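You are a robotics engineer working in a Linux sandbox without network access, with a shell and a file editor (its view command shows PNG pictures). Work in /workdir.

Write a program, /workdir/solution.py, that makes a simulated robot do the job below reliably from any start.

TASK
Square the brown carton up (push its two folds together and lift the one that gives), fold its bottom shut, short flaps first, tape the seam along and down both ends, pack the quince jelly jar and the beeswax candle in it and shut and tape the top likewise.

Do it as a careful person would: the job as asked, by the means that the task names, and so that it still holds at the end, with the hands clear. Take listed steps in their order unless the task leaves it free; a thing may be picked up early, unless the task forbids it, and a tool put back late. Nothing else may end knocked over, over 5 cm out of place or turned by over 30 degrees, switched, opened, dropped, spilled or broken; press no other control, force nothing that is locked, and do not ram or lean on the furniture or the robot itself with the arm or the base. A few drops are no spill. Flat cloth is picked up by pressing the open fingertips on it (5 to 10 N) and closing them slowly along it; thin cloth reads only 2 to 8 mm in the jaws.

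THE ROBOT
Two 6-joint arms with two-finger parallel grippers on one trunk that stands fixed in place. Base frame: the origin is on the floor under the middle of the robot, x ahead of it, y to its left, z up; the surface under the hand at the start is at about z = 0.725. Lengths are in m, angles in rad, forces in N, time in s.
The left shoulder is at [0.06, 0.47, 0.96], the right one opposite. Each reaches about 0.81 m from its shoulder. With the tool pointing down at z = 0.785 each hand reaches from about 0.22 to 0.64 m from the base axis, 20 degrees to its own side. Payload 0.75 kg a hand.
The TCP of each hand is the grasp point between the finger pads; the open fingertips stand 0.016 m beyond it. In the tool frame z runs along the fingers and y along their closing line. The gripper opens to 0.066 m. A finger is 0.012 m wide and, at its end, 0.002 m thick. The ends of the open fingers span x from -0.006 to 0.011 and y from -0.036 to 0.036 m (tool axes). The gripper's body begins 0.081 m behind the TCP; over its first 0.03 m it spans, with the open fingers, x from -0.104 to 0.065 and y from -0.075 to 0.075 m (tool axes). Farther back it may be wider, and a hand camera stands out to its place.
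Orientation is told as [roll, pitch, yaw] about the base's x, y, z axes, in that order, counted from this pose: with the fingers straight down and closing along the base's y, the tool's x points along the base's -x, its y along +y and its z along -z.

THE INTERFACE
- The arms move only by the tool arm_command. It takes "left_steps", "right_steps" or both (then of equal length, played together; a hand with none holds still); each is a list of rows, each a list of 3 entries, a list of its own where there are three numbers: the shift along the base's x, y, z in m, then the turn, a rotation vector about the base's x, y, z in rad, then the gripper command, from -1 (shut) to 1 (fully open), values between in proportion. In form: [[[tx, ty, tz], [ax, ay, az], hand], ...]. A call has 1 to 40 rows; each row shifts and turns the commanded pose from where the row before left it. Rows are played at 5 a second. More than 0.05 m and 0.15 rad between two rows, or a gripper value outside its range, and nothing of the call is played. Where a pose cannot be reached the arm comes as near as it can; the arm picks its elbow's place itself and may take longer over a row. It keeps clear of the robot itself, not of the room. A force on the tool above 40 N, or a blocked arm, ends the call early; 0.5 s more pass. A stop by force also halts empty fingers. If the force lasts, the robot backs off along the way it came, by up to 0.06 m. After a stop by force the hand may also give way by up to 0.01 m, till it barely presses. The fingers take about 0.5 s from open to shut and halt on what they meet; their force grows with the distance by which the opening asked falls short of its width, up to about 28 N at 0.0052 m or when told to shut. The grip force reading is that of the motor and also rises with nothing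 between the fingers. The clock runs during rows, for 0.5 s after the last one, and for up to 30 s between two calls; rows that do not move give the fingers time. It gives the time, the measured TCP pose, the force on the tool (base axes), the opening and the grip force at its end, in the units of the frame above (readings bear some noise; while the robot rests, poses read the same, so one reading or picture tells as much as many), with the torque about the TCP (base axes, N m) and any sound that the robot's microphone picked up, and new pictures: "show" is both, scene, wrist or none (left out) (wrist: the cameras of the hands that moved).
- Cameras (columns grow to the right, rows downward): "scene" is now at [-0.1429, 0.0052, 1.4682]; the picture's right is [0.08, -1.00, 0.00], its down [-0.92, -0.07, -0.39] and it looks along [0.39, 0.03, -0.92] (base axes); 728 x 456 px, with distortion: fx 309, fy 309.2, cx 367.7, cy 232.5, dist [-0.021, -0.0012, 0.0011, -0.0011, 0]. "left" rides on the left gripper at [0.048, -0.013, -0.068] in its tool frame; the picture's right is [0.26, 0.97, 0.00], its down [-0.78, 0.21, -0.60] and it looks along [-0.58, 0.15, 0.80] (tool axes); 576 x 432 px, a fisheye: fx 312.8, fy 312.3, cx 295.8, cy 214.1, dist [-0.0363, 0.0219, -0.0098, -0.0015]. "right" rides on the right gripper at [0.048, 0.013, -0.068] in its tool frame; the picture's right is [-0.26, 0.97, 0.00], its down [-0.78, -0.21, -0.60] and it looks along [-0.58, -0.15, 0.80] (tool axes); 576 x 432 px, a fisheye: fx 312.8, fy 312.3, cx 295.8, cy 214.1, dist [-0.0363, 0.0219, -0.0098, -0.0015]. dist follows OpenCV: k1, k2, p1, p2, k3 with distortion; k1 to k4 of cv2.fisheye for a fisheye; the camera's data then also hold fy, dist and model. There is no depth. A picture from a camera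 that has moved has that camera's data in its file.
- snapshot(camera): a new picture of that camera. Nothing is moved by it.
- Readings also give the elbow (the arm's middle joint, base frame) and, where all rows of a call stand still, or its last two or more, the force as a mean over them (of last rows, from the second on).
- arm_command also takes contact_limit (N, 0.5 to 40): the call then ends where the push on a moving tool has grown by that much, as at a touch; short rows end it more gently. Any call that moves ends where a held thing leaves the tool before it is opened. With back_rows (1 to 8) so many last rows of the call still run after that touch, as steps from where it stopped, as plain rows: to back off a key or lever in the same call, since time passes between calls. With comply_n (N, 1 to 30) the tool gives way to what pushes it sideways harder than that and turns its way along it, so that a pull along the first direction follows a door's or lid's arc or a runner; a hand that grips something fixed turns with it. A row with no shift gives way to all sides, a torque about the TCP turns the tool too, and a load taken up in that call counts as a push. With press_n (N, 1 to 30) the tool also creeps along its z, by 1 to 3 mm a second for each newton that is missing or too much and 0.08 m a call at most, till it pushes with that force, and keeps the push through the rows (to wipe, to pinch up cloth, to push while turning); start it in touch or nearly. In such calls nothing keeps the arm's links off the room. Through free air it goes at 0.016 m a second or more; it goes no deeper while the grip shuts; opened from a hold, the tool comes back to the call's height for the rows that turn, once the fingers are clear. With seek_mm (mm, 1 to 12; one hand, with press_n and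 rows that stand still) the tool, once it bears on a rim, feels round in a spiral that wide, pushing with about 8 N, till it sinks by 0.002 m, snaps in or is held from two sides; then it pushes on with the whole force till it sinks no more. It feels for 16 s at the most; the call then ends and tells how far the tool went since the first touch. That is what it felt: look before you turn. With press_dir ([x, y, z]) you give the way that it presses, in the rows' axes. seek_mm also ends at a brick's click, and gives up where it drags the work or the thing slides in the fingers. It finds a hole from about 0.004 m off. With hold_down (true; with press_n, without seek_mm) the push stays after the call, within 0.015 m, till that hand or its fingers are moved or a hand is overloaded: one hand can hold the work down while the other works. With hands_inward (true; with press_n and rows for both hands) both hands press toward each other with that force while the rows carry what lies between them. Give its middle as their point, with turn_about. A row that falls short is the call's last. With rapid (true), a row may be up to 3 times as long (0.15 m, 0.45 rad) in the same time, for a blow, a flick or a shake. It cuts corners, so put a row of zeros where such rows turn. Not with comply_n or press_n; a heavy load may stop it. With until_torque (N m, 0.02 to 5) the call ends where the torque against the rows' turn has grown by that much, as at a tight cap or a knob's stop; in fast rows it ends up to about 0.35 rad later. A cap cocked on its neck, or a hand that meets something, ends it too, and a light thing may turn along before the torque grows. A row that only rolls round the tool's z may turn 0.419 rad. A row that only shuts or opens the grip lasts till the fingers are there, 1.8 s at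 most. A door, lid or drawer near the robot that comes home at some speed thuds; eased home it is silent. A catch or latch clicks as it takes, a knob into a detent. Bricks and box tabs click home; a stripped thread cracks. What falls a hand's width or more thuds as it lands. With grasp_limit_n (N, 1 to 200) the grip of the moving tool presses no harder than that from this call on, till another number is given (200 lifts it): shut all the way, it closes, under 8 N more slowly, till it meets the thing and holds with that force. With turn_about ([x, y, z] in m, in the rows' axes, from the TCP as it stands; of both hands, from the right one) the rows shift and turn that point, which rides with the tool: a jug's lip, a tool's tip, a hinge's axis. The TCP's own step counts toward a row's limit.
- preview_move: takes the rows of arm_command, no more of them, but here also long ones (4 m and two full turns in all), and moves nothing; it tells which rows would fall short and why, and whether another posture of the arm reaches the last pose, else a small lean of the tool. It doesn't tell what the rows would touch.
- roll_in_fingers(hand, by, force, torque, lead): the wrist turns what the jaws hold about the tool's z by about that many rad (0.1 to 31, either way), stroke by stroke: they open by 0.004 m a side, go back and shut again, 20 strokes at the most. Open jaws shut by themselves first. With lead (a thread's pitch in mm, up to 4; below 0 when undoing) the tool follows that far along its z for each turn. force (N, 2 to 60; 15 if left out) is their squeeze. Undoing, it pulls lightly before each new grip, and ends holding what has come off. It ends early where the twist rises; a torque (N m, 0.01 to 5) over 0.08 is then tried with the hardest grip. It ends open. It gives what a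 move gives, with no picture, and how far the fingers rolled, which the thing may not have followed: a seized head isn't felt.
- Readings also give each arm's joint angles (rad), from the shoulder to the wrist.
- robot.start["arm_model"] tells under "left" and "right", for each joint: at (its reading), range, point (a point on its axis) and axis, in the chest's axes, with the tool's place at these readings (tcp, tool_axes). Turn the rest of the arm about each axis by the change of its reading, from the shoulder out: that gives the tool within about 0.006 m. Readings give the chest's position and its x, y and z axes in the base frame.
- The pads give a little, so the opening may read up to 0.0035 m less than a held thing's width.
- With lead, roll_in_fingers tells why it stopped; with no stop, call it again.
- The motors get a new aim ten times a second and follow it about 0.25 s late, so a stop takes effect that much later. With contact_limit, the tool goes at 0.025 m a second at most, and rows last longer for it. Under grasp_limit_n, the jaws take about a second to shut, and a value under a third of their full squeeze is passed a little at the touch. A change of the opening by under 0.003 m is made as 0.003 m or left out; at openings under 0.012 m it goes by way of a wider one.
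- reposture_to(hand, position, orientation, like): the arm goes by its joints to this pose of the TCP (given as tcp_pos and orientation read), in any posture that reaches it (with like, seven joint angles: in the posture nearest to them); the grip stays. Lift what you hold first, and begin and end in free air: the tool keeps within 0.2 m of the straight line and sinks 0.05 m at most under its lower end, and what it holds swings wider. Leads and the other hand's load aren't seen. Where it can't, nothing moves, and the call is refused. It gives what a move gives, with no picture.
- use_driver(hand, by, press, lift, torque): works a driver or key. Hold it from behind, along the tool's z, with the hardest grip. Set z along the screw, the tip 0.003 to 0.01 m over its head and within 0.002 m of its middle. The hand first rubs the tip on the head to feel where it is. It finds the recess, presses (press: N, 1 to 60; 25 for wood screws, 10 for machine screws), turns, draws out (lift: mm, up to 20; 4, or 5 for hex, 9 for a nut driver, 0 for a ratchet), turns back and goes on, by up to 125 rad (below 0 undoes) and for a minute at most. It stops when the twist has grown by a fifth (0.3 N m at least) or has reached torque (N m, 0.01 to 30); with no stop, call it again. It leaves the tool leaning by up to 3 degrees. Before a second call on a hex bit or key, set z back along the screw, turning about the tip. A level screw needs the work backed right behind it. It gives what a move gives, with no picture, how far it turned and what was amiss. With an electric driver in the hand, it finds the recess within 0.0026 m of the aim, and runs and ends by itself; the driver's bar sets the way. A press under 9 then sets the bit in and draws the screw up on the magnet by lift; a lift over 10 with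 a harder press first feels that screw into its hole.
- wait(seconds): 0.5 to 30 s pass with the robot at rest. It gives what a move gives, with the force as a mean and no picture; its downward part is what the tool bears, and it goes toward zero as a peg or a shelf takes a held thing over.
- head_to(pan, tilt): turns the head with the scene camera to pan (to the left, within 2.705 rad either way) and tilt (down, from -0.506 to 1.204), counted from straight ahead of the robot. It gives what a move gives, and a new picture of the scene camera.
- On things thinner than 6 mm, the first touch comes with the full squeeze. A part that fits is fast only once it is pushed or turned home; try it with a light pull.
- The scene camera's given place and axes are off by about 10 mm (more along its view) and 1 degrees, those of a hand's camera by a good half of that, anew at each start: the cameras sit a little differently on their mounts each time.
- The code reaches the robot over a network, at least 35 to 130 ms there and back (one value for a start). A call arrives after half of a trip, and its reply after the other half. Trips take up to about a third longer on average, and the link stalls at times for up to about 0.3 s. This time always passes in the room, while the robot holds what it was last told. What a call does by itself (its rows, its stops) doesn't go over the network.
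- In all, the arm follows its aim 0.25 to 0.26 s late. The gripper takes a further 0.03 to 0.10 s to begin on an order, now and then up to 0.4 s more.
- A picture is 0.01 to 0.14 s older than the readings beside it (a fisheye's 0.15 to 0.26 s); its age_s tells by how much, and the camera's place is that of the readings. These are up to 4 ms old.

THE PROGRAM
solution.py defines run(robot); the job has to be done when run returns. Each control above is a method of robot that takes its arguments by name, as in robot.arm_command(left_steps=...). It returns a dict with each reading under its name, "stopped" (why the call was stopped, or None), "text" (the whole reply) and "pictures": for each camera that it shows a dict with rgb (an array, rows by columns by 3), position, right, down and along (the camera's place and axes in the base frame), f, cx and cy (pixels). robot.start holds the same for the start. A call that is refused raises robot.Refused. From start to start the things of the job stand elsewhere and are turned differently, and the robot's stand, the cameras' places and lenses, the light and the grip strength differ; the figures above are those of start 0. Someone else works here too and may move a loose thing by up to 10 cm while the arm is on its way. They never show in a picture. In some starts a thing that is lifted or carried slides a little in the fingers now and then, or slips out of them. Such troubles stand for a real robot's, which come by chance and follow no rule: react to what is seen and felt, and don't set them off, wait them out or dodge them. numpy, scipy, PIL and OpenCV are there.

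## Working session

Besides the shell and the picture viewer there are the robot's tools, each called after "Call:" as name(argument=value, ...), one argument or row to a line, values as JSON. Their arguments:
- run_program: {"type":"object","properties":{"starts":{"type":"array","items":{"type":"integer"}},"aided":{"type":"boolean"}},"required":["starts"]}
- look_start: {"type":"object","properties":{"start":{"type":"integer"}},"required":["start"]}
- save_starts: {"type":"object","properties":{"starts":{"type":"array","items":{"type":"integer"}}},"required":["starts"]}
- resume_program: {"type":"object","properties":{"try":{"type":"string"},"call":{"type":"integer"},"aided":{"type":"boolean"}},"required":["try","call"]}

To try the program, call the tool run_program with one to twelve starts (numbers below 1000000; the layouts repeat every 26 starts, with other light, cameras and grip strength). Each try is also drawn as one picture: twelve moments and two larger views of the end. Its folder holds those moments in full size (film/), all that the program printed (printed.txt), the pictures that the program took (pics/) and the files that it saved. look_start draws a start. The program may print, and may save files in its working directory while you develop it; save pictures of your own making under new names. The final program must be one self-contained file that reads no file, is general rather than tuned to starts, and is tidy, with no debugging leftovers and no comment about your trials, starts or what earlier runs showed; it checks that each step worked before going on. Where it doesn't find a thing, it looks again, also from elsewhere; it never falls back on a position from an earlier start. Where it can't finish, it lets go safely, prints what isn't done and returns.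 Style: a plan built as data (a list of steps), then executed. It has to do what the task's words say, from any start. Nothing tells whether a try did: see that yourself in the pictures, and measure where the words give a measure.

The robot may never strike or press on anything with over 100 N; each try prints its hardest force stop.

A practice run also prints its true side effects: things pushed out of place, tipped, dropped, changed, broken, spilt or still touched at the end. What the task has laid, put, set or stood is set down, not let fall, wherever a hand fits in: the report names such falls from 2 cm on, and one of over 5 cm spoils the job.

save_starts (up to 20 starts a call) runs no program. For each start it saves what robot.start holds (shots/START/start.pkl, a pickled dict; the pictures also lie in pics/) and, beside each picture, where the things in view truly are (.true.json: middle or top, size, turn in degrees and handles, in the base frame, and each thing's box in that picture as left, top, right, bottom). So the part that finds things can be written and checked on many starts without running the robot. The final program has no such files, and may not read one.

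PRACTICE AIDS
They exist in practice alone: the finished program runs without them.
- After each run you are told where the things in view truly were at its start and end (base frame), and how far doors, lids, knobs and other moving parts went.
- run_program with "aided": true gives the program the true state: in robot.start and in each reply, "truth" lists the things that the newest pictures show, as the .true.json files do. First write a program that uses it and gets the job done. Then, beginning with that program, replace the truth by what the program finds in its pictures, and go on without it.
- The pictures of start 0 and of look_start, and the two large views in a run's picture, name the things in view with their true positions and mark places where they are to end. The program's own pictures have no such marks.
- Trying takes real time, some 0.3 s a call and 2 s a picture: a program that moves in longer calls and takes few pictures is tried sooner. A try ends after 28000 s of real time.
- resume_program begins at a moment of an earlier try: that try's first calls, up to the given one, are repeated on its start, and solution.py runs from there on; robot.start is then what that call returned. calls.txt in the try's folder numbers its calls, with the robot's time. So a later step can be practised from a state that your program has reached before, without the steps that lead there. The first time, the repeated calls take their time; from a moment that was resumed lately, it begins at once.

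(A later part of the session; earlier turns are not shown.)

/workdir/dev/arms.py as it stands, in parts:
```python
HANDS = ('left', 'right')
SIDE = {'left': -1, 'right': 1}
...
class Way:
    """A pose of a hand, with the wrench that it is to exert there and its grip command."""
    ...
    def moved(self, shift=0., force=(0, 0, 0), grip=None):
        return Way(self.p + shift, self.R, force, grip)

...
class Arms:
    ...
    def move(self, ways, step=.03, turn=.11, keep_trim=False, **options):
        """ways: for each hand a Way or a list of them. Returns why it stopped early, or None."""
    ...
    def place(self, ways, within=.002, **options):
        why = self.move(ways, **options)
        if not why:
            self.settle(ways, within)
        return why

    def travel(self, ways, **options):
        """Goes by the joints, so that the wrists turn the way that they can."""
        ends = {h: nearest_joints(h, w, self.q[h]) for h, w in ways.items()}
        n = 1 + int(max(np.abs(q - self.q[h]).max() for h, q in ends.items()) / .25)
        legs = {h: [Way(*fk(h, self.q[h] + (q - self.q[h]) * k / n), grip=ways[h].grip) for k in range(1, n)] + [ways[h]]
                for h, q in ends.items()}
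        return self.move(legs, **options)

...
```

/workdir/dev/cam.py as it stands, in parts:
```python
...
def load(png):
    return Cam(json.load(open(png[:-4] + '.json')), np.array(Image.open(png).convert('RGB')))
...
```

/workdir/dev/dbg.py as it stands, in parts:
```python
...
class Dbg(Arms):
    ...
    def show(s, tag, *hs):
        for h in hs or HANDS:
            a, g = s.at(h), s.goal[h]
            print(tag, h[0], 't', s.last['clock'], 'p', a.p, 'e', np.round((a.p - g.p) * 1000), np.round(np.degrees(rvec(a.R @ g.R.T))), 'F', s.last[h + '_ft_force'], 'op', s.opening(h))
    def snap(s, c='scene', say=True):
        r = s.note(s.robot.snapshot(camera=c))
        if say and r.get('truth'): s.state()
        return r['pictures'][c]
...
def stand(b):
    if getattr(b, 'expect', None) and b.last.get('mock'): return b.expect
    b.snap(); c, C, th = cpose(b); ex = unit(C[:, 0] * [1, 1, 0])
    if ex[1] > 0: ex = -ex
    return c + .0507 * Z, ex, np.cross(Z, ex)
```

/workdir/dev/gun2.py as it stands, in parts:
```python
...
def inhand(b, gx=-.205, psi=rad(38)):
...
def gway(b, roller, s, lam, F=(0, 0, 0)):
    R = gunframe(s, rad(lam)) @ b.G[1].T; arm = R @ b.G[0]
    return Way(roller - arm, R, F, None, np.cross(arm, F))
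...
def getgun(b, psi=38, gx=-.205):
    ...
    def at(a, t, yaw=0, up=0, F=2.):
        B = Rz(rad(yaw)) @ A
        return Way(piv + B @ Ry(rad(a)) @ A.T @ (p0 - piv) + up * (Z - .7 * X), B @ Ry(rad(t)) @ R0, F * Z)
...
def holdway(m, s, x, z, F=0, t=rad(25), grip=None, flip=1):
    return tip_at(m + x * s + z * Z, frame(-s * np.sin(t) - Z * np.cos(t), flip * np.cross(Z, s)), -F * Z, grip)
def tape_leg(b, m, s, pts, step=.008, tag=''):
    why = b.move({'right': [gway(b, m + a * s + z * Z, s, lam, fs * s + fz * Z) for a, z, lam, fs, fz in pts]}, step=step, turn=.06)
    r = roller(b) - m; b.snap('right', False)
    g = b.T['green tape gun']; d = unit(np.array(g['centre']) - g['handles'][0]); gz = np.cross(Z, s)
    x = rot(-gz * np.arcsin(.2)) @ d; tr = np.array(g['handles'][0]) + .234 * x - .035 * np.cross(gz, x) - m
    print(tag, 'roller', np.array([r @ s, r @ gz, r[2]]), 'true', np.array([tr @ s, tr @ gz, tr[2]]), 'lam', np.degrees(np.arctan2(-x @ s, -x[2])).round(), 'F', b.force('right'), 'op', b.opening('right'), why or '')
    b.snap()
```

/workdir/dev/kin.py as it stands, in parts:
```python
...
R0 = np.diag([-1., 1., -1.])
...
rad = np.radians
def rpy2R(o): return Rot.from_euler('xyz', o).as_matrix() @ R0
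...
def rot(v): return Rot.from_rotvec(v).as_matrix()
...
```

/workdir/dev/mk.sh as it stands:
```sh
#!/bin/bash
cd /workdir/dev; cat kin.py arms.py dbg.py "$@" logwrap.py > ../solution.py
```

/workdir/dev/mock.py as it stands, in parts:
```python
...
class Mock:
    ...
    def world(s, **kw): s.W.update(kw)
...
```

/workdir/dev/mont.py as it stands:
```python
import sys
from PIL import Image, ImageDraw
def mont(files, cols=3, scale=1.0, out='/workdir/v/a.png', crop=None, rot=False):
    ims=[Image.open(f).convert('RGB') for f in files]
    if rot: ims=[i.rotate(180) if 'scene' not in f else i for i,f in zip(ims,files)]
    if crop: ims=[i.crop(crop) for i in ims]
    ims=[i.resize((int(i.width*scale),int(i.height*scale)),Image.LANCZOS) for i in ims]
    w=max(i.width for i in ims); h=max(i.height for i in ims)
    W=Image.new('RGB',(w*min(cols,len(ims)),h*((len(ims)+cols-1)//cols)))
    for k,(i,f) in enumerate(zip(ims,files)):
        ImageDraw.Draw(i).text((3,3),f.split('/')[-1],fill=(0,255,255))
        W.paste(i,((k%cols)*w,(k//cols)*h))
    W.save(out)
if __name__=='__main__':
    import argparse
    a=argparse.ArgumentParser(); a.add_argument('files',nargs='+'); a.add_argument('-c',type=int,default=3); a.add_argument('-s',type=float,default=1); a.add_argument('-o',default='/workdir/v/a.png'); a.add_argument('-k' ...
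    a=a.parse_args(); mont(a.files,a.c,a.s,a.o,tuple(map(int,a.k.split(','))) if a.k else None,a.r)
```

Call:
resume_program(
  try="runs/040_start1",
  call=107,
  aided=true,
)

```text
start 1: the program ran to its end; ended at 240 s after 48 calls; force stops 1, the hardest at 40 N; side effects: gift carton back bottom is still touched; gift tape gun is still touched; picture: runs/043_start1/film.png
truly, at the start (base frame, m): brown carton middle [0.388, 0.061, 0.727], turned -83.0 degrees; quince jelly jar middle [0.427, 0.333, 0.763], turned -81.0 degrees; brown carton inside top [0.344, 0.055, 0.793], turned -83.0 degrees; beeswax candle middle [0.338, 0.319, 0.76], turned 9.0 degrees; brown carton back bottom flap middle [0.322, -0.079, 0.735], turned to 0.0 degrees (shut 90.0, open 0.0); brown carton back wall middle [0.405, -0.068, 0.735], turned to 178.0 degrees (shut 90.0, open 0.0); brown carton front bottom flap middle [0.305, 0.05, 0.727], turned to 0.0 degrees (shut 90.0, open 0.0); brown carton left bottom flap middle [0.304, 0.085, 0.733], turned to 0.0 degrees (shut 90.0, open 0.0); brown carton back top flap middle [0.488, -0.057, 0.735], turned to 0.0 degrees (shut 90.0, open 0.0); brown carton left wall middle [0.384, 0.096, 0.733], turned to 2.0 degrees (shut 90.0, open 0.0); brown carton front top flap middle [0.471, 0.072, 0.727], turned to 0.0 degrees (shut 90.0, open 0.0); brown carton left top flap middle [0.463, 0.106, 0.733], turned to 0.0 degrees (shut 90.0, open 0.0); gift tray middle [0.383, 0.326, 0.732], turned -81.0 degrees; green tape gun middle [0.35, -0.374, 0.754], turned 2.0 degrees; carton leaflet middle [0.774, -0.034, 0.858], turned -77.0 degrees
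truly, at the end (base frame, m): brown carton middle [0.352, -0.144, 0.841], turned -31.0 degrees; quince jelly jar middle [0.427, 0.333, 0.763], turned -81.0 degrees; brown carton inside top [0.387, -0.086, 0.885], turned -31.0 degrees; beeswax candle middle [0.338, 0.319, 0.76], turned 9.0 degrees; brown carton left bottom flap middle [0.328, -0.051, 0.881], turned to 101.6 degrees (shut 90.0, open 0.0); brown carton back bottom flap middle [0.408, -0.055, 0.905], turned to 65.5 degrees (shut 90.0, open 0.0); brown carton left wall middle [0.3, -0.034, 0.841], turned to 89.1 degrees (shut 90.0, open 0.0); green tape gun middle [0.479, -0.411, 0.929], turned -167.0 degrees; brown carton front bottom flap middle [0.366, -0.12, 0.912], turned to 53.2 degrees (shut 90.0, open 0.0); brown carton back wall middle [0.423, -0.03, 0.84], turned to 90.9 degrees (shut 90.0, open 0.0); brown carton right bottom flap middle [0.447, -0.122, 0.88], turned to 102.0 degrees (shut 90.0, open 0.0); brown carton left top flap middle [0.299, -0.034, 0.761], turned to -1.0 degrees (shut 90.0, open 0.0); brown carton back top flap middle [0.427, -0.024, 0.757], turned to -15.0 degrees (shut 90.0, open 0.0); brown carton right wall middle [0.474, -0.14, 0.841], turned to 89.1 degrees (shut 90.0, open 0.0); brown carton front top flap middle [0.351, -0.145, 0.758], turned to -0.3 degrees (shut 90.0, open 0.0); brown carton right top flap middle [0.473, -0.141, 0.761], turned to 0.8 degrees (shut 90.0, open 0.0)
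truly, parts that move: brown carton back bottom flap turns from 90 (shut) to 0 (open) degrees: 0 at the start, 0 to 90.3 on the way, 65.5 at the end; brown carton back wall turns from 90 (shut) to 0 (open) degrees: 178 at the start, 89 to 178 on the way, 90.9 at the end; brown carton front bottom flap turns from 90 (shut) to 0 (open) degrees: 0 at the start, 0 to 91.3 on the way, 53.2 at the end; brown carton left bottom flap turns from 90 (shut) to 0 (open) degrees: 0 at the start, 0 to 101.8 on the way, 101.6 at the end; brown carton back top flap turns from 90 (shut) to 0 (open) degrees: 0 at the start, -23.3 to 3.3 on the way, -15 at the end; brown carton left wall turns from 90 (shut) to 0 (open) degrees: 2 at the start, 2 to 91 on the way, 89.1 at the end; brown carton front top flap turns from 90 (shut) to 0 (open) degrees: 0 at the start, -0.3 to 4.6 on the way, -0.3 at the end; brown carton left top flap turns from 90 (shut) to 0 (open) degrees: 0 at the start, -1 to 0 on the way, -1 at the end
 2 0] ton [0.369, -0.114, 0.841] y-36.0 t90
[ 0.407 -0.06   0.892] [ 0.808 -0.589  0.   ]
one l t 182.4 p [0.45  0.005 0.929] e [-2. -1. 11.] [ 0.  1. -0.] F [-4.2, 2.7, 0.0] op 0.0
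one r t 182.4 p [ 0.392 -0.085  0.908] e [-1. -4.  1.] [-1.  0. -1.] F [0.4, -1.7, 8.1] op 0.0
   TRUE wall 90 b[102 102 91 1] t[-0 0 1 3] ton [0.37, -0.114, 0.841] y-35.0 t90
press l t 186.2 p [0.463 0.019 0.95 ] e [ 0. -1.  1.] [-0. -0.  0.] F [6.8, -4.6, -0.9] op 0.0
press r t 186.2 p [ 0.392 -0.084  0.908] e [-0. -4.  1.] [-1.  0. -1.] F [0.8, -1.5, 14.0] op 0.0
   TRUE wall 90 b[102 103 91 1] t[-0 0 0 3] ton [0.37, -0.114, 0.841] y-35.0 t90
two l t 190.9 p [ 0.44  -0.024  0.913] e [19. 14.  6.] [-0. -1.  2.] F [1.0, 4.1, 9.3] op 0.0
two r t 190.9 p [ 0.392 -0.084  0.908] e [-1. -4.  1.] [-1.  0. -1.] F [-2.3, -2.9, 18.4] op 0.0
   TRUE wall 90 b[102 103 91 75] t[-0 0 1 3] ton [0.37, -0.114, 0.841] y-35.0 t90
   TRUE wall 90 b[102 103 91 90] t[-0 0 1 3] ton [0.37, -0.114, 0.841] y-35.0 t90
   TRUE wall 91 b[102 102 53 45] t[-0 0 2 0] ton [0.366, -0.12, 0.841] y-33.0 t90
   TRUE wall 91 b[102 102 53 45] t[-0 0 2 0] ton [0.366, -0.12, 0.841] y-33.0 t90
[ 0.401 -0.064  0.892] [-0.837  0.548 -0.   ]
hold l t 212.7 p [ 0.336 -0.016  0.927] e [-2.  5. -9.] [ 3.  1. -0.] F [1.0, -0.2, 2.4] op 0.0428
   TRUE wall 90 b[102 102 54 52] t[-0 0 2 0] ton [0.364, -0.123, 0.841] y-32.0 t90
hold l t 214.6 p [ 0.332 -0.022  0.921] e [-5.  0. 15.] [0. 0. 0.] F [-7.2, 3.0, 33.9] op 0.0304
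   TRUE wall 90 b[102 102 53 63] t[-0 0 5 -5] ton [0.36, -0.131, 0.841] y-31.0 t90
hold l t 215.7 p [ 0.328 -0.027  0.921] e [-9. -6. 22.] [-1. -0. -0.] F [-7.5, 1.8, 36.8] op 0.0308
   TRUE wall 90 b[102 102 53 63] t[-0 0 3 -12] ton [0.356, -0.137, 0.841] y-31.0 t90
hold l t 216.8 p [ 0.324 -0.033  0.919] e [-14. -11.  29.] [-2. -0. -1.] F [-6.6, -2.0, 31.8] op 0.0308
   TRUE wall 90 b[102 102 53 64] t[-0 0 2 -23] ton [0.351, -0.145, 0.843] y-31.0 t92
   STOP stopped in row 2 (left hand): the force on the tool passed its limit at 40 N (the readings are from after the 
hold l t 218.0 p [ 0.324 -0.034  0.92 ] e [0. 0. 0.] [0. 0. 0.] F [-2.2, 1.6, 5.4] op 0.0336
   TRUE wall 89 b[102 102 53 66] t[-1 1 0 -16] ton [0.352, -0.144, 0.841] y-31.0 t91
grip r t 228.1 p [ 0.286 -0.393  0.747] e [ 0.  0. -0.] [ 0. -0.  0.] F [0.1, -1.1, 1.5] op 0.022
   in hand: handle [ 0.018  0.004 -0.022] psi 38.1 d [-0.777  0.16   0.609] seen True
   TRUE wall 89 b[102 102 53 66] t[-1 1 -0 -15] ton [0.352, -0.144, 0.841] y-31.0 t91
```

```bash
cd /workdir/dev; grep -n snapshot ../runs/043_start1/calls.txt | sed -n '20,40p' | tr '\n' ' '; cat >> gun2.py <<'EOF'
def holdboth(b, m, s, x=.06):
    h = 'left'
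    b.travel({h: holdway(m, s, x, .09, grip=1)})
    b.place({h: holdway(m, s, x, .045)}, .002); b.show('above', h); b.snap('left', False)
    b.move({h: holdway(m, s, x, .024)}, step=.006); b.show('touch', h); b.snap()
    for z, F, g in ((.022, 8, .9), (.016, 15, .7), (.008, 18, .5), (0, 18, .4), (-.004, 18, .1), (-.008, 18, 0)):
        b.move({h: holdway(m, s, x, z, F, grip=g)}, step=.006); b.show('hold', h); b.snap()
EOF
cat > e34.py <<'EOF'
def run(robot):
    b = Dbg(robot)
    m, ex, ey = stand(b); s = -ex; print(m, s)
    b.move({h: Way([.32, -SIDE[h] * .2 - .03, 1.03], b.goal[h].R) for h in HANDS})
    b.travel({'right': Way([.3, -.33, 1.0], R0, grip=.6)})
    holdboth(b, m, s)
    getgun(b, 34); b.snap()
EOF
./mk.sh box.py gun2.py e34.py; python3 mock.py ../runs/043_start1 20 2>&1| grep -v TRUE | grep '##\|!!\|rror\|Troub'
```

```text
48:48 74.4 s snapshot 50:50 95.1 s snapshot 51:51 95.2 s snapshot 58:58 104.2 s snapshot 66:66 113.3 s snapshot 68:68 114.8 s snapshot 70:70 121.2 s snapshot 72:72 122.3 s snapshot 75:75 125.4 s snapshot 77:77 126.4 s snapshot 79:79 128.7 s snapshot 89:89 142.0 s snapshot 90:90 142.1 s snapshot 95:95 150.3 s snapshot 98:98 154.5 s snapshot 100:100 156.6 s snapshot 102:102 159.1 s snapshot 103:103 159.2 s snapshot 107:107 166.8 s snapshot 108:108 166.9 s snapshot 116:116 182.4 s snapshot 
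```

```bash
cd /workdir/dev; sed -n '117,128p' ../runs/043_start1/calls.txt | tr '\n' ' '
```

```text
117 183.5 s arm_command 118 184.5 s arm_command 119 185.4 s arm_command 120 186.2 s arm_command 121 186.2 s snapshot 122 190.9 s arm_command 123 191.0 s snapshot 124 192.0 s arm_command 125 192.1 s snapshot 126 194.7 s arm_command 127 194.8 s snapshot 128 194.9 s snapshot 
```

Call:
resume_program(
  try="runs/043_start1",
  call=127,
  aided=true,
)

```text
start 1: the program ran to its end; ended at 243 s after 34 calls; force stops 0; side effects: gift carton back bottom is still touched; gift carton front bottom is still touched; gift tape gun is still touched; picture: runs/044_start1/film.png
truly, at the start (base frame, m): brown carton middle [0.388, 0.061, 0.727], turned -83.0 degrees; quince jelly jar middle [0.427, 0.333, 0.763], turned -81.0 degrees; brown carton inside top [0.344, 0.055, 0.793], turned -83.0 degrees; beeswax candle middle [0.338, 0.319, 0.76], turned 9.0 degrees; brown carton back bottom flap middle [0.322, -0.079, 0.735], turned to 0.0 degrees (shut 90.0, open 0.0); brown carton back wall middle [0.405, -0.068, 0.735], turned to 178.0 degrees (shut 90.0, open 0.0); brown carton front bottom flap middle [0.305, 0.05, 0.727], turned to 0.0 degrees (shut 90.0, open 0.0); brown carton left bottom flap middle [0.304, 0.085, 0.733], turned to 0.0 degrees (shut 90.0, open 0.0); brown carton back top flap middle [0.488, -0.057, 0.735], turned to 0.0 degrees (shut 90.0, open 0.0); brown carton left wall middle [0.384, 0.096, 0.733], turned to 2.0 degrees (shut 90.0, open 0.0); brown carton front top flap middle [0.471, 0.072, 0.727], turned to 0.0 degrees (shut 90.0, open 0.0); brown carton left top flap middle [0.463, 0.106, 0.733], turned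 to 0.0 degrees (shut 90.0, open 0.0); gift tray middle [0.383, 0.326, 0.732], turned -81.0 degrees; green tape gun middle [0.35, -0.374, 0.754], turned 2.0 degrees; carton leaflet middle [0.774, -0.034, 0.858], turned -77.0 degrees
truly, at the end (base frame, m): brown carton middle [0.366, -0.118, 0.841], turned -32.0 degrees; quince jelly jar middle [0.427, 0.333, 0.763], turned -81.0 degrees; brown carton inside top [0.402, -0.061, 0.886], turned -32.0 degrees; beeswax candle middle [0.338, 0.319, 0.76], turned 9.0 degrees; brown carton left bottom flap middle [0.342, -0.024, 0.875], turned to 112.8 degrees (shut 90.0, open 0.0); brown carton left wall middle [0.316, -0.008, 0.841], turned to 89.3 degrees (shut 90.0, open 0.0); brown carton back bottom flap middle [0.421, -0.033, 0.892], turned to 91.0 degrees (shut 90.0, open 0.0); brown carton front bottom flap middle [0.384, -0.09, 0.891], turned to 91.8 degrees (shut 90.0, open 0.0); green tape gun middle [0.48, -0.412, 0.928], turned -153.0 degrees; brown carton back wall middle [0.438, -0.005, 0.841], turned to 90.7 degrees (shut 90.0, open 0.0); brown carton right bottom flap middle [0.462, -0.098, 0.878], turned to 107.2 degrees (shut 90.0, open 0.0); brown carton left top flap middle [0.316, -0.008, 0.761], turned to -0.1 degrees (shut 90.0, open 0.0); brown carton front top flap middle [0.367, -0.117, 0.758], turned to 1.9 degrees (shut 90.0, open 0.0); brown carton right wall middle [0.489, -0.115, 0.841], turned to 89.3 degrees (shut 90.0, open 0.0); brown carton right top flap middle [0.489, -0.115, 0.762], turned to -0.0 degrees (shut 90.0, open 0.0); gift tray middle [0.383, 0.326, 0.732], turned -81.0 degrees
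truly, parts that move: brown carton back bottom flap turns from 90 (shut) to 0 (open) degrees: 0 at the start, 0 to 91 on the way, 91 at the end; brown carton back wall turns from 90 (shut) to 0 (open) degrees: 178 at the start, 89 to 178 on the way, 90.7 at the end; brown carton front bottom flap turns from 90 (shut) to 0 (open) degrees: 0 at the start, 0 to 91.8 on the way, 91.8 at the end; brown carton left bottom flap turns from 90 (shut) to 0 (open) degrees: 0 at the start, 0 to 112.8 on the way, 112.8 at the end; brown carton back top flap turns from 90 (shut) to 0 (open) degrees: 0 at the start, -1.4 to 3.3 on the way, -0.1 at the end; brown carton left wall turns from 90 (shut) to 0 (open) degrees: 2 at the start, 2 to 91 on the way, 89.3 at the end; brown carton front top flap turns from 90 (shut) to 0 (open) degrees: 0 at the start, 0 to 3 on the way, 1.9 at the end; brown carton left top flap turns from 90 (shut) to 0 (open) degrees: 0 at the start, -0.1 to 0 on the way, -0.1 at the end
   TRUE wall 91 b[102 102 53 45] t[-0 0 2 0] ton [0.366, -0.12, 0.841] y-33.0 t90
[ 0.401 -0.064  0.892] [-0.837  0.548 -0.   ]
above l t 210.8 p [ 0.345 -0.027  0.952] e [-0.  0.  1.] [-0. -0.  0.] F [2.8, -4.3, -0.3] op 0.0656
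touch l t 212.2 p [ 0.345 -0.026  0.945] e [-0.  1. 15.] [ 1.  0. -1.] F [0.4, -0.9, 2.1] op 0.0656
   TRUE wall 91 b[102 102 55 45] t[-0 0 2 0] ton [0.366, -0.12, 0.841] y-33.0 t90
hold l t 213.8 p [ 0.344 -0.024  0.931] e [-1.  4.  3.] [ 2.  1. -0.] F [1.0, -1.2, 3.0] op 0.0628
   TRUE wall 90 b[102 102 68 45] t[-0 0 1 0] ton [0.366, -0.118, 0.841] y-33.0 t90
hold l t 215.1 p [ 0.345 -0.021  0.92 ] e [-1.  6. -2.] [ 3.  1. -0.] F [1.9, -1.2, 9.0] op 0.0556
   TRUE wall 89 b[102 102 81 63] t[-0 0 1 1] ton [0.367, -0.117, 0.841] y-32.0 t90
hold l t 216.2 p [ 0.344 -0.022  0.911] e [-1.  6. -3.] [ 3.  1. -1.] F [1.6, -2.2, 11.9] op 0.0488
   TRUE wall 89 b[102 102 90 83] t[-0 0 1 0] ton [0.367, -0.117, 0.841] y-32.0 t90
hold l t 217.4 p [ 0.344 -0.022  0.909] e [-2.  5.  3.] [ 2.  1. -0.] F [-0.7, 1.4, 19.4] op 0.0464
   TRUE wall 89 b[106 102 91 87] t[-0 0 3 -1] ton [0.366, -0.119, 0.841] y-32.0 t90
hold l t 218.8 p [ 0.343 -0.024  0.908] e [-3.  3.  6.] [ 2.  1. -1.] F [-1.4, 0.3, 22.5] op 0.0376
   TRUE wall 89 b[107 102 91 89] t[-0 0 2 0] ton [0.367, -0.117, 0.841] y-32.0 t90
hold l t 220.2 p [ 0.342 -0.025  0.908] e [-4.  2. 10.] [ 1.  1. -1.] F [-1.4, 0.3, 23.7] op 0.0332
   TRUE wall 89 b[112 106 92 91] t[-0 0 2 0] ton [0.366, -0.118, 0.841] y-32.0 t90
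grip r t 231.5 p [ 0.287 -0.393  0.747] e [1. 0. 0.] [ 0. -0.  0.] F [-0.9, -0.2, 1.1] op 0.022
   in hand: handle [ 0.02   0.003 -0.021] psi 37.1 d [-0.787  0.167  0.595] seen True
   TRUE wall 89 b[113 107 92 91] t[-0 0 2 ?] ton [0.366, -0.118, 0.841] y-32.0 t90
```

```bash
cd /workdir/dev; tail -1 ../runs/044_start1/calls.txt; cat > e35.py <<'EOF'
def run(robot):
    b = Dbg(robot); b.gun = 0
    inhand(b, psi=rad(37))
    m, ex, ey = stand(b); s = -ex; print(m, s)
    b.world(box=(m - .085 * Z, np.column_stack([ex, ey, Z]), np.array([.1035, .068, .085])))
    b.move({'right': gway(b, m - .15 * s + .0 * Z + .1 * np.cross(Z, s), s, -10)}, step=.02)
    b.place({'right': gway(b, m - .14 * s - .05 * Z, s, -10)}, step=.015); inhand(b, psi=rad(37))
    tape_leg(b, m, s, [(-.13, -.06, -10, 0, 0)], tag='near')
    tape_leg(b, m, s, [(-.114, -.06, -10, 0, 0), (-.114, -.06, -10, 4, 0)], .004, tag='touch')
    tape_leg(b, m, s, [(-.114, -.03, -10, 4, 0)], .004, tag='up')
    tape_leg(b, m, s, [(-.114, 0, -10, 4, 0)], .004, tag='edge')
    tape_leg(b, m, s, [(-.11, .01, -5, 3, -3), (-.1, .014, 0, 1, -6), (-.07, .014, 0, 0, -8)], .004, tag='top')
EOF
./mk.sh box.py gun2.py e35.py; python3 mock.py ../runs/044_start1 -1 2>&1| grep -v TRUE | grep '##\|!!\|rror\|Troub'
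```

```text
161 242.9 s snapshot
   ## near tape_leg:378 {'gun-box': -0.008}
   ## near tape_leg:378 {'gun-box': 0.0}
```

Call:
resume_program(
  try="runs/044_start1",
  call=161,
  aided=true,
)

```text
start 1: the program ran to its end; ended at 263 s after 22 calls; force stops 0; side effects: gift carton back bottom is still touched; gift carton front bottom is still touched; gift tape gun is still touched; picture: runs/045_start1/film.png
truly, at the start (base frame, m): brown carton middle [0.388, 0.061, 0.727], turned -83.0 degrees; quince jelly jar middle [0.427, 0.333, 0.763], turned -81.0 degrees; brown carton inside top [0.344, 0.055, 0.793], turned -83.0 degrees; beeswax candle middle [0.338, 0.319, 0.76], turned 9.0 degrees; brown carton back bottom flap middle [0.322, -0.079, 0.735], turned to 0.0 degrees (shut 90.0, open 0.0); brown carton back wall middle [0.405, -0.068, 0.735], turned to 178.0 degrees (shut 90.0, open 0.0); brown carton front bottom flap middle [0.305, 0.05, 0.727], turned to 0.0 degrees (shut 90.0, open 0.0); brown carton left bottom flap middle [0.304, 0.085, 0.733], turned to 0.0 degrees (shut 90.0, open 0.0); brown carton back top flap middle [0.488, -0.057, 0.735], turned to 0.0 degrees (shut 90.0, open 0.0); brown carton left wall middle [0.384, 0.096, 0.733], turned to 2.0 degrees (shut 90.0, open 0.0); brown carton front top flap middle [0.471, 0.072, 0.727], turned to 0.0 degrees (shut 90.0, open 0.0); brown carton left top flap middle [0.463, 0.106, 0.733], turned to 0.0 degrees (shut 90.0, open 0.0); gift tray middle [0.383, 0.326, 0.732], turned -81.0 degrees; green tape gun middle [0.35, -0.374, 0.754], turned 2.0 degrees; carton leaflet middle [0.774, -0.034, 0.858], turned -77.0 degrees
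truly, at the end (base frame, m): brown carton middle [0.367, -0.118, 0.841], turned -32.0 degrees; quince jelly jar middle [0.427, 0.333, 0.763], turned -81.0 degrees; brown carton inside top [0.402, -0.061, 0.886], turned -32.0 degrees; beeswax candle middle [0.338, 0.319, 0.76], turned 9.0 degrees; brown carton left bottom flap middle [0.342, -0.024, 0.875], turned to 113.1 degrees (shut 90.0, open 0.0); brown carton left wall middle [0.316, -0.008, 0.841], turned to 89.3 degrees (shut 90.0, open 0.0); brown carton back bottom flap middle [0.421, -0.033, 0.892], turned to 91.0 degrees (shut 90.0, open 0.0); brown carton front bottom flap middle [0.384, -0.09, 0.891], turned to 91.9 degrees (shut 90.0, open 0.0); green tape gun middle [0.528, -0.15, 1.024], turned -47.0 degrees; brown carton back wall middle [0.438, -0.005, 0.841], turned to 90.7 degrees (shut 90.0, open 0.0); brown carton right bottom flap middle [0.462, -0.098, 0.878], turned to 107.6 degrees (shut 90.0, open 0.0); brown carton left top flap middle [0.316, -0.008, 0.761], turned to -0.1 degrees (shut 90.0, open 0.0); brown carton back top flap middle [0.438, -0.005, 0.758], turned to -0.2 degrees (shut 90.0, open 0.0); brown carton front top flap middle [0.367, -0.117, 0.758], turned to 1.9 degrees (shut 90.0, open 0.0); brown carton right wall middle [0.489, -0.115, 0.841], turned to 89.3 degrees (shut 90.0, open 0.0); gift tray middle [0.383, 0.326, 0.732], turned -81.0 degrees
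truly, parts that move: brown carton back bottom flap turns from 90 (shut) to 0 (open) degrees: 0 at the start, 0 to 91 on the way, 91 at the end; brown carton back wall turns from 90 (shut) to 0 (open) degrees: 178 at the start, 89 to 178 on the way, 90.7 at the end; brown carton front bottom flap turns from 90 (shut) to 0 (open) degrees: 0 at the start, 0 to 91.9 on the way, 91.9 at the end; brown carton left bottom flap turns from 90 (shut) to 0 (open) degrees: 0 at the start, 0 to 113.1 on the way, 113.1 at the end; brown carton back top flap turns from 90 (shut) to 0 (open) degrees: 0 at the start, -1.4 to 0.5 on the way, -0.2 at the end; brown carton left wall turns from 90 (shut) to 0 (open) degrees: 2 at the start, 2 to 91 on the way, 89.3 at the end; brown carton front top flap turns from 90 (shut) to 0 (open) degrees: 0 at the start, 0 to 3 on the way, 1.9 at the end; brown carton left top flap turns from 90 (shut) to 0 (open) degrees: 0 at the start, -0.1 to 0 on the way, -0.1 at the end
   in hand: handle [ 0.02   0.003 -0.021] psi 37.1 d [-0.786  0.168  0.594] seen True
   TRUE wall 89 b[113 107 92 91] t[-0 0 2 -0] ton [0.366, -0.118, 0.841] y-32.0 t90
[ 0.402 -0.062  0.892] [-0.849  0.529 -0.   ]
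   in hand: handle [ 0.017  0.004 -0.019] psi 34.8 d [-0.812  0.148  0.564] seen True
near roller [-0.132  0.005 -0.068] true [-0.119  0.003 -0.064] lam -13.0 F [ 4.8  2.6 -3.8] op 0.0216 
   TRUE wall 89 b[113 107 92 91] t[-0 0 2 -0] ton [0.367, -0.118, 0.841] y-32.0 t90
touch roller [-0.12   0.004 -0.068] true [-0.11   0.004 -0.066] lam -11.0 F [ 7.4 -0.3 -3.7] op 0.0216 
   TRUE wall 89 b[113 107 92 91] t[-0 0 2 -0] ton [0.367, -0.118, 0.841] y-32.0 t90
up roller [-0.118  0.002 -0.039] true [-0.11   0.002 -0.037] lam -11.0 F [ 4.6 -1.1 -6.7] op 0.0216 
   TRUE wall 89 b[113 108 92 91] t[-0 0 2 -0] ton [0.367, -0.118, 0.841] y-32.0 t90
edge roller [-0.117  0.002 -0.008] true [-0.109  0.001 -0.008] lam -11.0 F [ 5.1 -0.9 -6. ] op 0.0216 
   TRUE wall 89 b[113 108 92 91] t[-0 0 2 -0] ton [0.367, -0.118, 0.841] y-32.0 t90
   )) heard: rip
top roller [-0.114  0.017 -0.006] true [-0.11   0.01  -0.012] lam 4.0 F [ 8.  -0.4 -2.6] op 0.022 
   TRUE wall 89 b[113 108 92 91] t[-0 ? 2 -0] ton [0.367, -0.118, 0.841] y-32.0 t90
```

```bash
cd /workdir; ls runs/045_start1/pics | grep png | tr '\n' ' '; python3 dev/mont.py $(ls runs/045_start1/pics/*right.png | tail -6) -c 3 -s 1; python3 - <<'EOF'
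import pickle
log = pickle.load(open('runs/045_start1/log.pkl','rb'))
for n,kw,r in log[-3:-2]: print(r['text'])
EOF
```

```text
201_scene.png 202_right.png 203_scene.png 208_right.png 210_right.png 211_scene.png 213_right.png 214_scene.png 216_right.png 217_scene.png 219_right.png 220_scene.png 222_right.png 223_scene.png clock: 263.1
left_tcp_pos: [0.3417, -0.0259, 0.9078]
left_orientation: [-0.011, 0.415, 2.546]
left_ft_force: [-1.9, 0.8, 23.8]
left_ft_torque: [-0.15, 0.08, 0.05]
left_opening: 0.0328
left_grasp_force: 1.9
left_joint angles: [1.131, 0.578, 0.0, 1.293, -0.272, 0.93, -2.478]
left_elbow: [0.1511, 0.2771, 1.179]
right_tcp_pos: [0.5086, -0.1277, 1.0961]
right_orientation: [0.152, 0.902, -1.991]
right_ft_force: [8.0, -0.4, -2.6]
right_ft_torque: [-0.4, -0.75, 0.01]
right_opening: 0.022
right_grasp_force: 32.9
right_joint angles: [0.538, 0.199, 0.0, 1.452, 0.532, 0.695, 2.33]
right_elbow: [0.161, -0.4099, 1.2419]
right joints allow a turn about the tool's z of: [0.524, -5.411]
chest position: [-0.0001, -0.0, 0.9598]
chest axes: [[1.0, 0.0, 0.0002], [0.0, 1.0, 0.0], [-0.0002, 0.0, 1.0]]
head pan, tilt: [0.002, 0.948]
heard: rip
```

View /workdir/v/a.png

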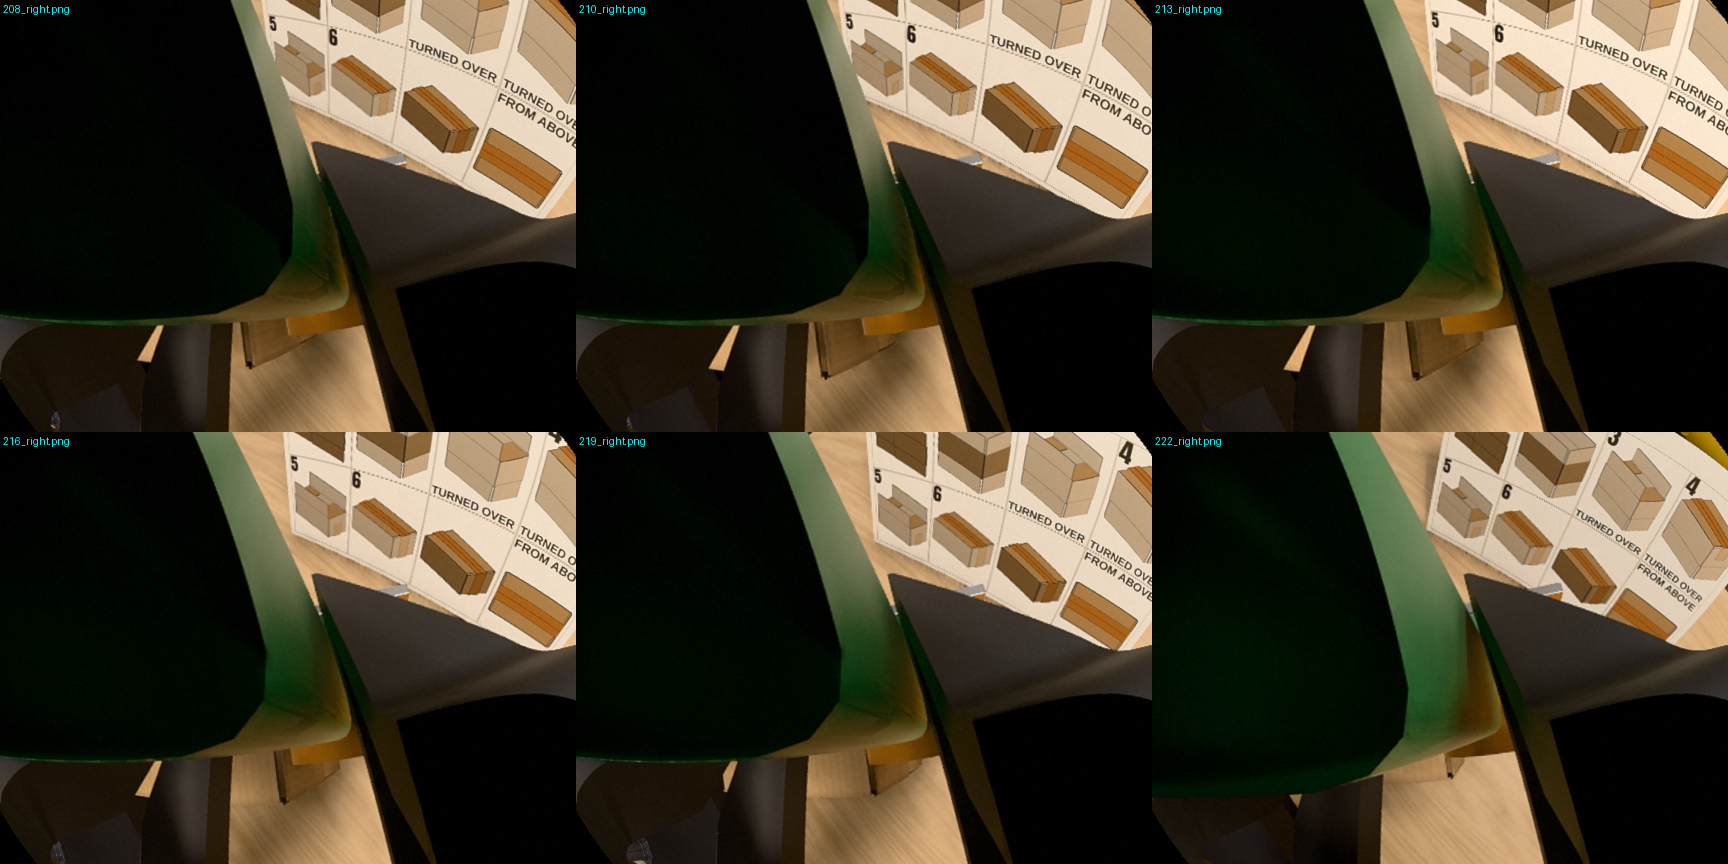

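```bash
cd /workdir/dev; tail -7 ../runs/045_start1/calls.txt; cat > e36.py <<'EOF'
def run(robot):
    b = Dbg(robot); b.gun = 0
    inhand(b, psi=rad(37))
    m, ex, ey = stand(b); s = -ex; print(m, s)
    b.order['right'] = b.at('right').moved(-.004 * Z + .025 * s)
    b.order['right'] = pickle.loads(ORDER)
    b.order['right'] = Way(*b.order['right'])
    tape_leg(b, m, s, [(-.118, -.005, 0, 4, 0)], .004, tag='back')
    tape_leg(b, m, s, [(-.118, .02, 0, 4, 0)], .004, tag='up')
    tape_leg(b, m, s, [(-.11, .03, 0, 3, 0)], .004, tag='up')
    tape_leg(b, m, s, [(-.09, .025, 0, 3, -3)], .004, tag='over')
    tape_leg(b, m, s, [(-.08, .02, 0, 3, -8)], .004, tag='top')
    tape_leg(b, m, s, [(-.05, .02, 0, 3, -8)], .004, tag='top')
    tape_leg(b, m, s, [(-.02, .02, 0, 3, -8)], .004, tag='top')
EOF
cat > order.py <<'EOF'
import sys, pickle
from kin import *
log = pickle.load(open(sys.argv[1] + '/log.pkl', 'rb')); h = 'right'
p = np.array(log[0][2][h + '_tcp_pos']); R = rpy2R(log[0][2][h + '_orientation'])
for n, kw, r in log:
    for t, w, g in kw.get(h + '_steps', []): p = p + t; R = rot(w) @ R
print('import pickle\nORDER =', pickle.dumps((p.tolist(), R)))
EOF
python3 order.py ../runs/045_start1 > ord.py; ./mk.sh box.py gun2.py ord.py e36.py; python3 mock.py ../runs/045_start1 -1 2>&1| grep -v TRUE | grep '##\|!!\|rror\|Troub'
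```

```text
177 255.5 s snapshot
178 257.7 s arm_command
179 257.8 s snapshot
180 257.9 s snapshot
181 263.1 s arm_command
182 263.2 s snapshot
183 263.3 s snapshot
```

Call:
resume_program(
  try="runs/045_start1",
  call=183,
  aided=true,
)

```text
start 1: the program ran to its end; ended at 278 s after 23 calls; force stops 0; side effects: gift carton back bottom is still touched; gift carton front bottom is still touched; gift tape gun is still touched; picture: runs/046_start1/film.png
truly, at the start (base frame, m): brown carton middle [0.388, 0.061, 0.727], turned -83.0 degrees; quince jelly jar middle [0.427, 0.333, 0.763], turned -81.0 degrees; brown carton inside top [0.344, 0.055, 0.793], turned -83.0 degrees; beeswax candle middle [0.338, 0.319, 0.76], turned 9.0 degrees; brown carton back bottom flap middle [0.322, -0.079, 0.735], turned to 0.0 degrees (shut 90.0, open 0.0); brown carton back wall middle [0.405, -0.068, 0.735], turned to 178.0 degrees (shut 90.0, open 0.0); brown carton front bottom flap middle [0.305, 0.05, 0.727], turned to 0.0 degrees (shut 90.0, open 0.0); brown carton left bottom flap middle [0.304, 0.085, 0.733], turned to 0.0 degrees (shut 90.0, open 0.0); brown carton back top flap middle [0.488, -0.057, 0.735], turned to 0.0 degrees (shut 90.0, open 0.0); brown carton left wall middle [0.384, 0.096, 0.733], turned to 2.0 degrees (shut 90.0, open 0.0); brown carton front top flap middle [0.471, 0.072, 0.727], turned to 0.0 degrees (shut 90.0, open 0.0); brown carton left top flap middle [0.463, 0.106, 0.733], turned to 0.0 degrees (shut 90.0, open 0.0); gift tray middle [0.383, 0.326, 0.732], turned -81.0 degrees; green tape gun middle [0.35, -0.374, 0.754], turned 2.0 degrees; carton leaflet middle [0.774, -0.034, 0.858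], turned -77.0 degrees
truly, at the end (base frame, m): brown carton middle [0.367, -0.118, 0.841], turned -32.0 degrees; quince jelly jar middle [0.427, 0.333, 0.763], turned -81.0 degrees; brown carton inside top [0.402, -0.061, 0.886], turned -32.0 degrees; beeswax candle middle [0.338, 0.319, 0.76], turned 9.0 degrees; brown carton left bottom flap middle [0.342, -0.024, 0.875], turned to 113.1 degrees (shut 90.0, open 0.0); brown carton left wall middle [0.316, -0.008, 0.841], turned to 89.3 degrees (shut 90.0, open 0.0); brown carton back bottom flap middle [0.421, -0.033, 0.891], turned to 91.5 degrees (shut 90.0, open 0.0); brown carton front bottom flap middle [0.384, -0.09, 0.891], turned to 91.9 degrees (shut 90.0, open 0.0); green tape gun middle [0.456, -0.094, 1.046], turned -133.0 degrees; brown carton right bottom flap middle [0.462, -0.098, 0.878], turned to 107.9 degrees (shut 90.0, open 0.0); brown carton left top flap middle [0.316, -0.008, 0.761], turned to -0.1 degrees (shut 90.0, open 0.0); brown carton front top flap middle [0.367, -0.117, 0.758], turned to 1.9 degrees (shut 90.0, open 0.0); brown carton right top flap middle [0.489, -0.115, 0.762], turned to -0.0 degrees (shut 90.0, open 0.0); gift tray middle [0.383, 0.326, 0.732], turned -81.0 degrees; carton leaflet middle [0.774, -0.034, 0.858], turned -77.0 degrees
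truly, parts that move: brown carton back bottom flap turns from 90 (shut) to 0 (open) degrees: 0 at the start, 0 to 91.5 on the way, 91.5 at the end; brown carton back wall turns from 90 (shut) to 0 (open) degrees: 178 at the start, 90.7 to 178 on the way, 90.7 at the end; brown carton front bottom flap turns from 90 (shut) to 0 (open) degrees: 0 at the start, 0 to 91.9 on the way, 91.9 at the end; brown carton left bottom flap turns from 90 (shut) to 0 (open) degrees: 0 at the start, 0 to 113.1 on the way, 113.1 at the end; brown carton back top flap turns from 90 (shut) to 0 (open) degrees: 0 at the start, 0 to 0 on the way, 0 at the end; brown carton left wall turns from 90 (shut) to 0 (open) degrees: 2 at the start, 2 to 89.3 on the way, 89.3 at the end; brown carton front top flap turns from 90 (shut) to 0 (open) degrees: 0 at the start, 0 to 1.9 on the way, 1.9 at the end; brown carton left top flap turns from 90 (shut) to 0 (open) degrees: 0 at the start, -0.1 to 0 on the way, -0.1 at the end
   in hand: handle [ 0.008  0.004 -0.016] psi 38.0 d [-0.775  0.179  0.606] seen True
   TRUE wall 89 b[113 108 92 91] t[-0 0 2 ?] ton [0.367, -0.118, 0.841] y-32.0 t90
[ 0.403 -0.062  0.892] [-0.849  0.529 -0.   ]
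back roller [-0.116 -0.003  0.004] true [-0.107 -0.001  0.005] lam -0.0 F [-1.3 -2.7 -3.7] op 0.0216 
   TRUE wall 89 b[113 108 92 91] t[-0 0 2 ?] ton [0.367, -0.118, 0.841] y-32.0 t90
   )) heard: rip
up roller [-0.098 -0.007  0.027] true [-0.09  -0.004  0.029] lam -3.0 F [-3.5 -2.  -6. ] op 0.0216 
   TRUE wall 89 b[113 108 92 91] t[-0 0 2 ?] ton [0.367, -0.118, 0.841] y-32.0 t90
up roller [-0.097 -0.006  0.036] true [-0.089 -0.003  0.037] lam -2.0 F [ 1.2  0.6 -5.1] op 0.0216 
   TRUE wall 89 b[113 108 92 91] t[-0 0 2 ?] ton [0.367, -0.118, 0.841] y-32.0 t90
over roller [-0.078 -0.003  0.02 ] true [-0.07   0.001  0.021] lam -3.0 F [ 4.7  2.5 -3.7] op 0.0216 
   TRUE wall 89 b[113 108 92 91] t[-0 0 2 ?] ton [0.367, -0.118, 0.841] y-32.0 t90
top roller [-0.07   0.002  0.014] true [-0.06   0.004  0.015] lam -3.0 F [4.1 2.8 0.8] op 0.0216 
   TRUE wall 89 b[113 108 92 92] t[-0 0 2 ?] ton [0.367, -0.118, 0.841] y-32.0 t90
   )) heard: rip
top roller [-0.041  0.002  0.014] true [-0.033  0.006  0.015] lam -2.0 F [4.8 2.1 0.2] op 0.0216 
   TRUE wall 89 b[113 108 92 92] t[-0 0 2 ?] ton [0.367, -0.118, 0.841] y-32.0 t90
   )) heard: rip
top roller [-0.011  0.003  0.014] true [-0.003  0.007  0.015] lam -2.0 F [3.4 1.8 0.1] op 0.0216 
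   TRUE wall 89 b[113 108 92 92] t[-0 0 2 ?] ton [0.367, -0.118, 0.841] y-32.0 t90
```

```bash
cd /workdir; python3 dev/mont.py $(ls runs/046_start1/pics/*scene.png | tail -3) -c 3 -s 2.2 -k 300,20,560,280; python3 dev/mont.py $(ls runs/046_start1/pics/*right.png | tail -3) -c 3 -s 1 -o v/b.png; python3 - <<'EOF'
from PIL import Image
a=Image.open('/workdir/v/a.png'); b=Image.open('/workdir/v/b.png'); c=Image.new('RGB',(max(a.width,b.width),a.height+b.height)); c.paste(a,(0,0)); c.paste(b,(0,a.height)); c.save('/workdir/v/a.png')
EOF
```

```text
(no output)
```

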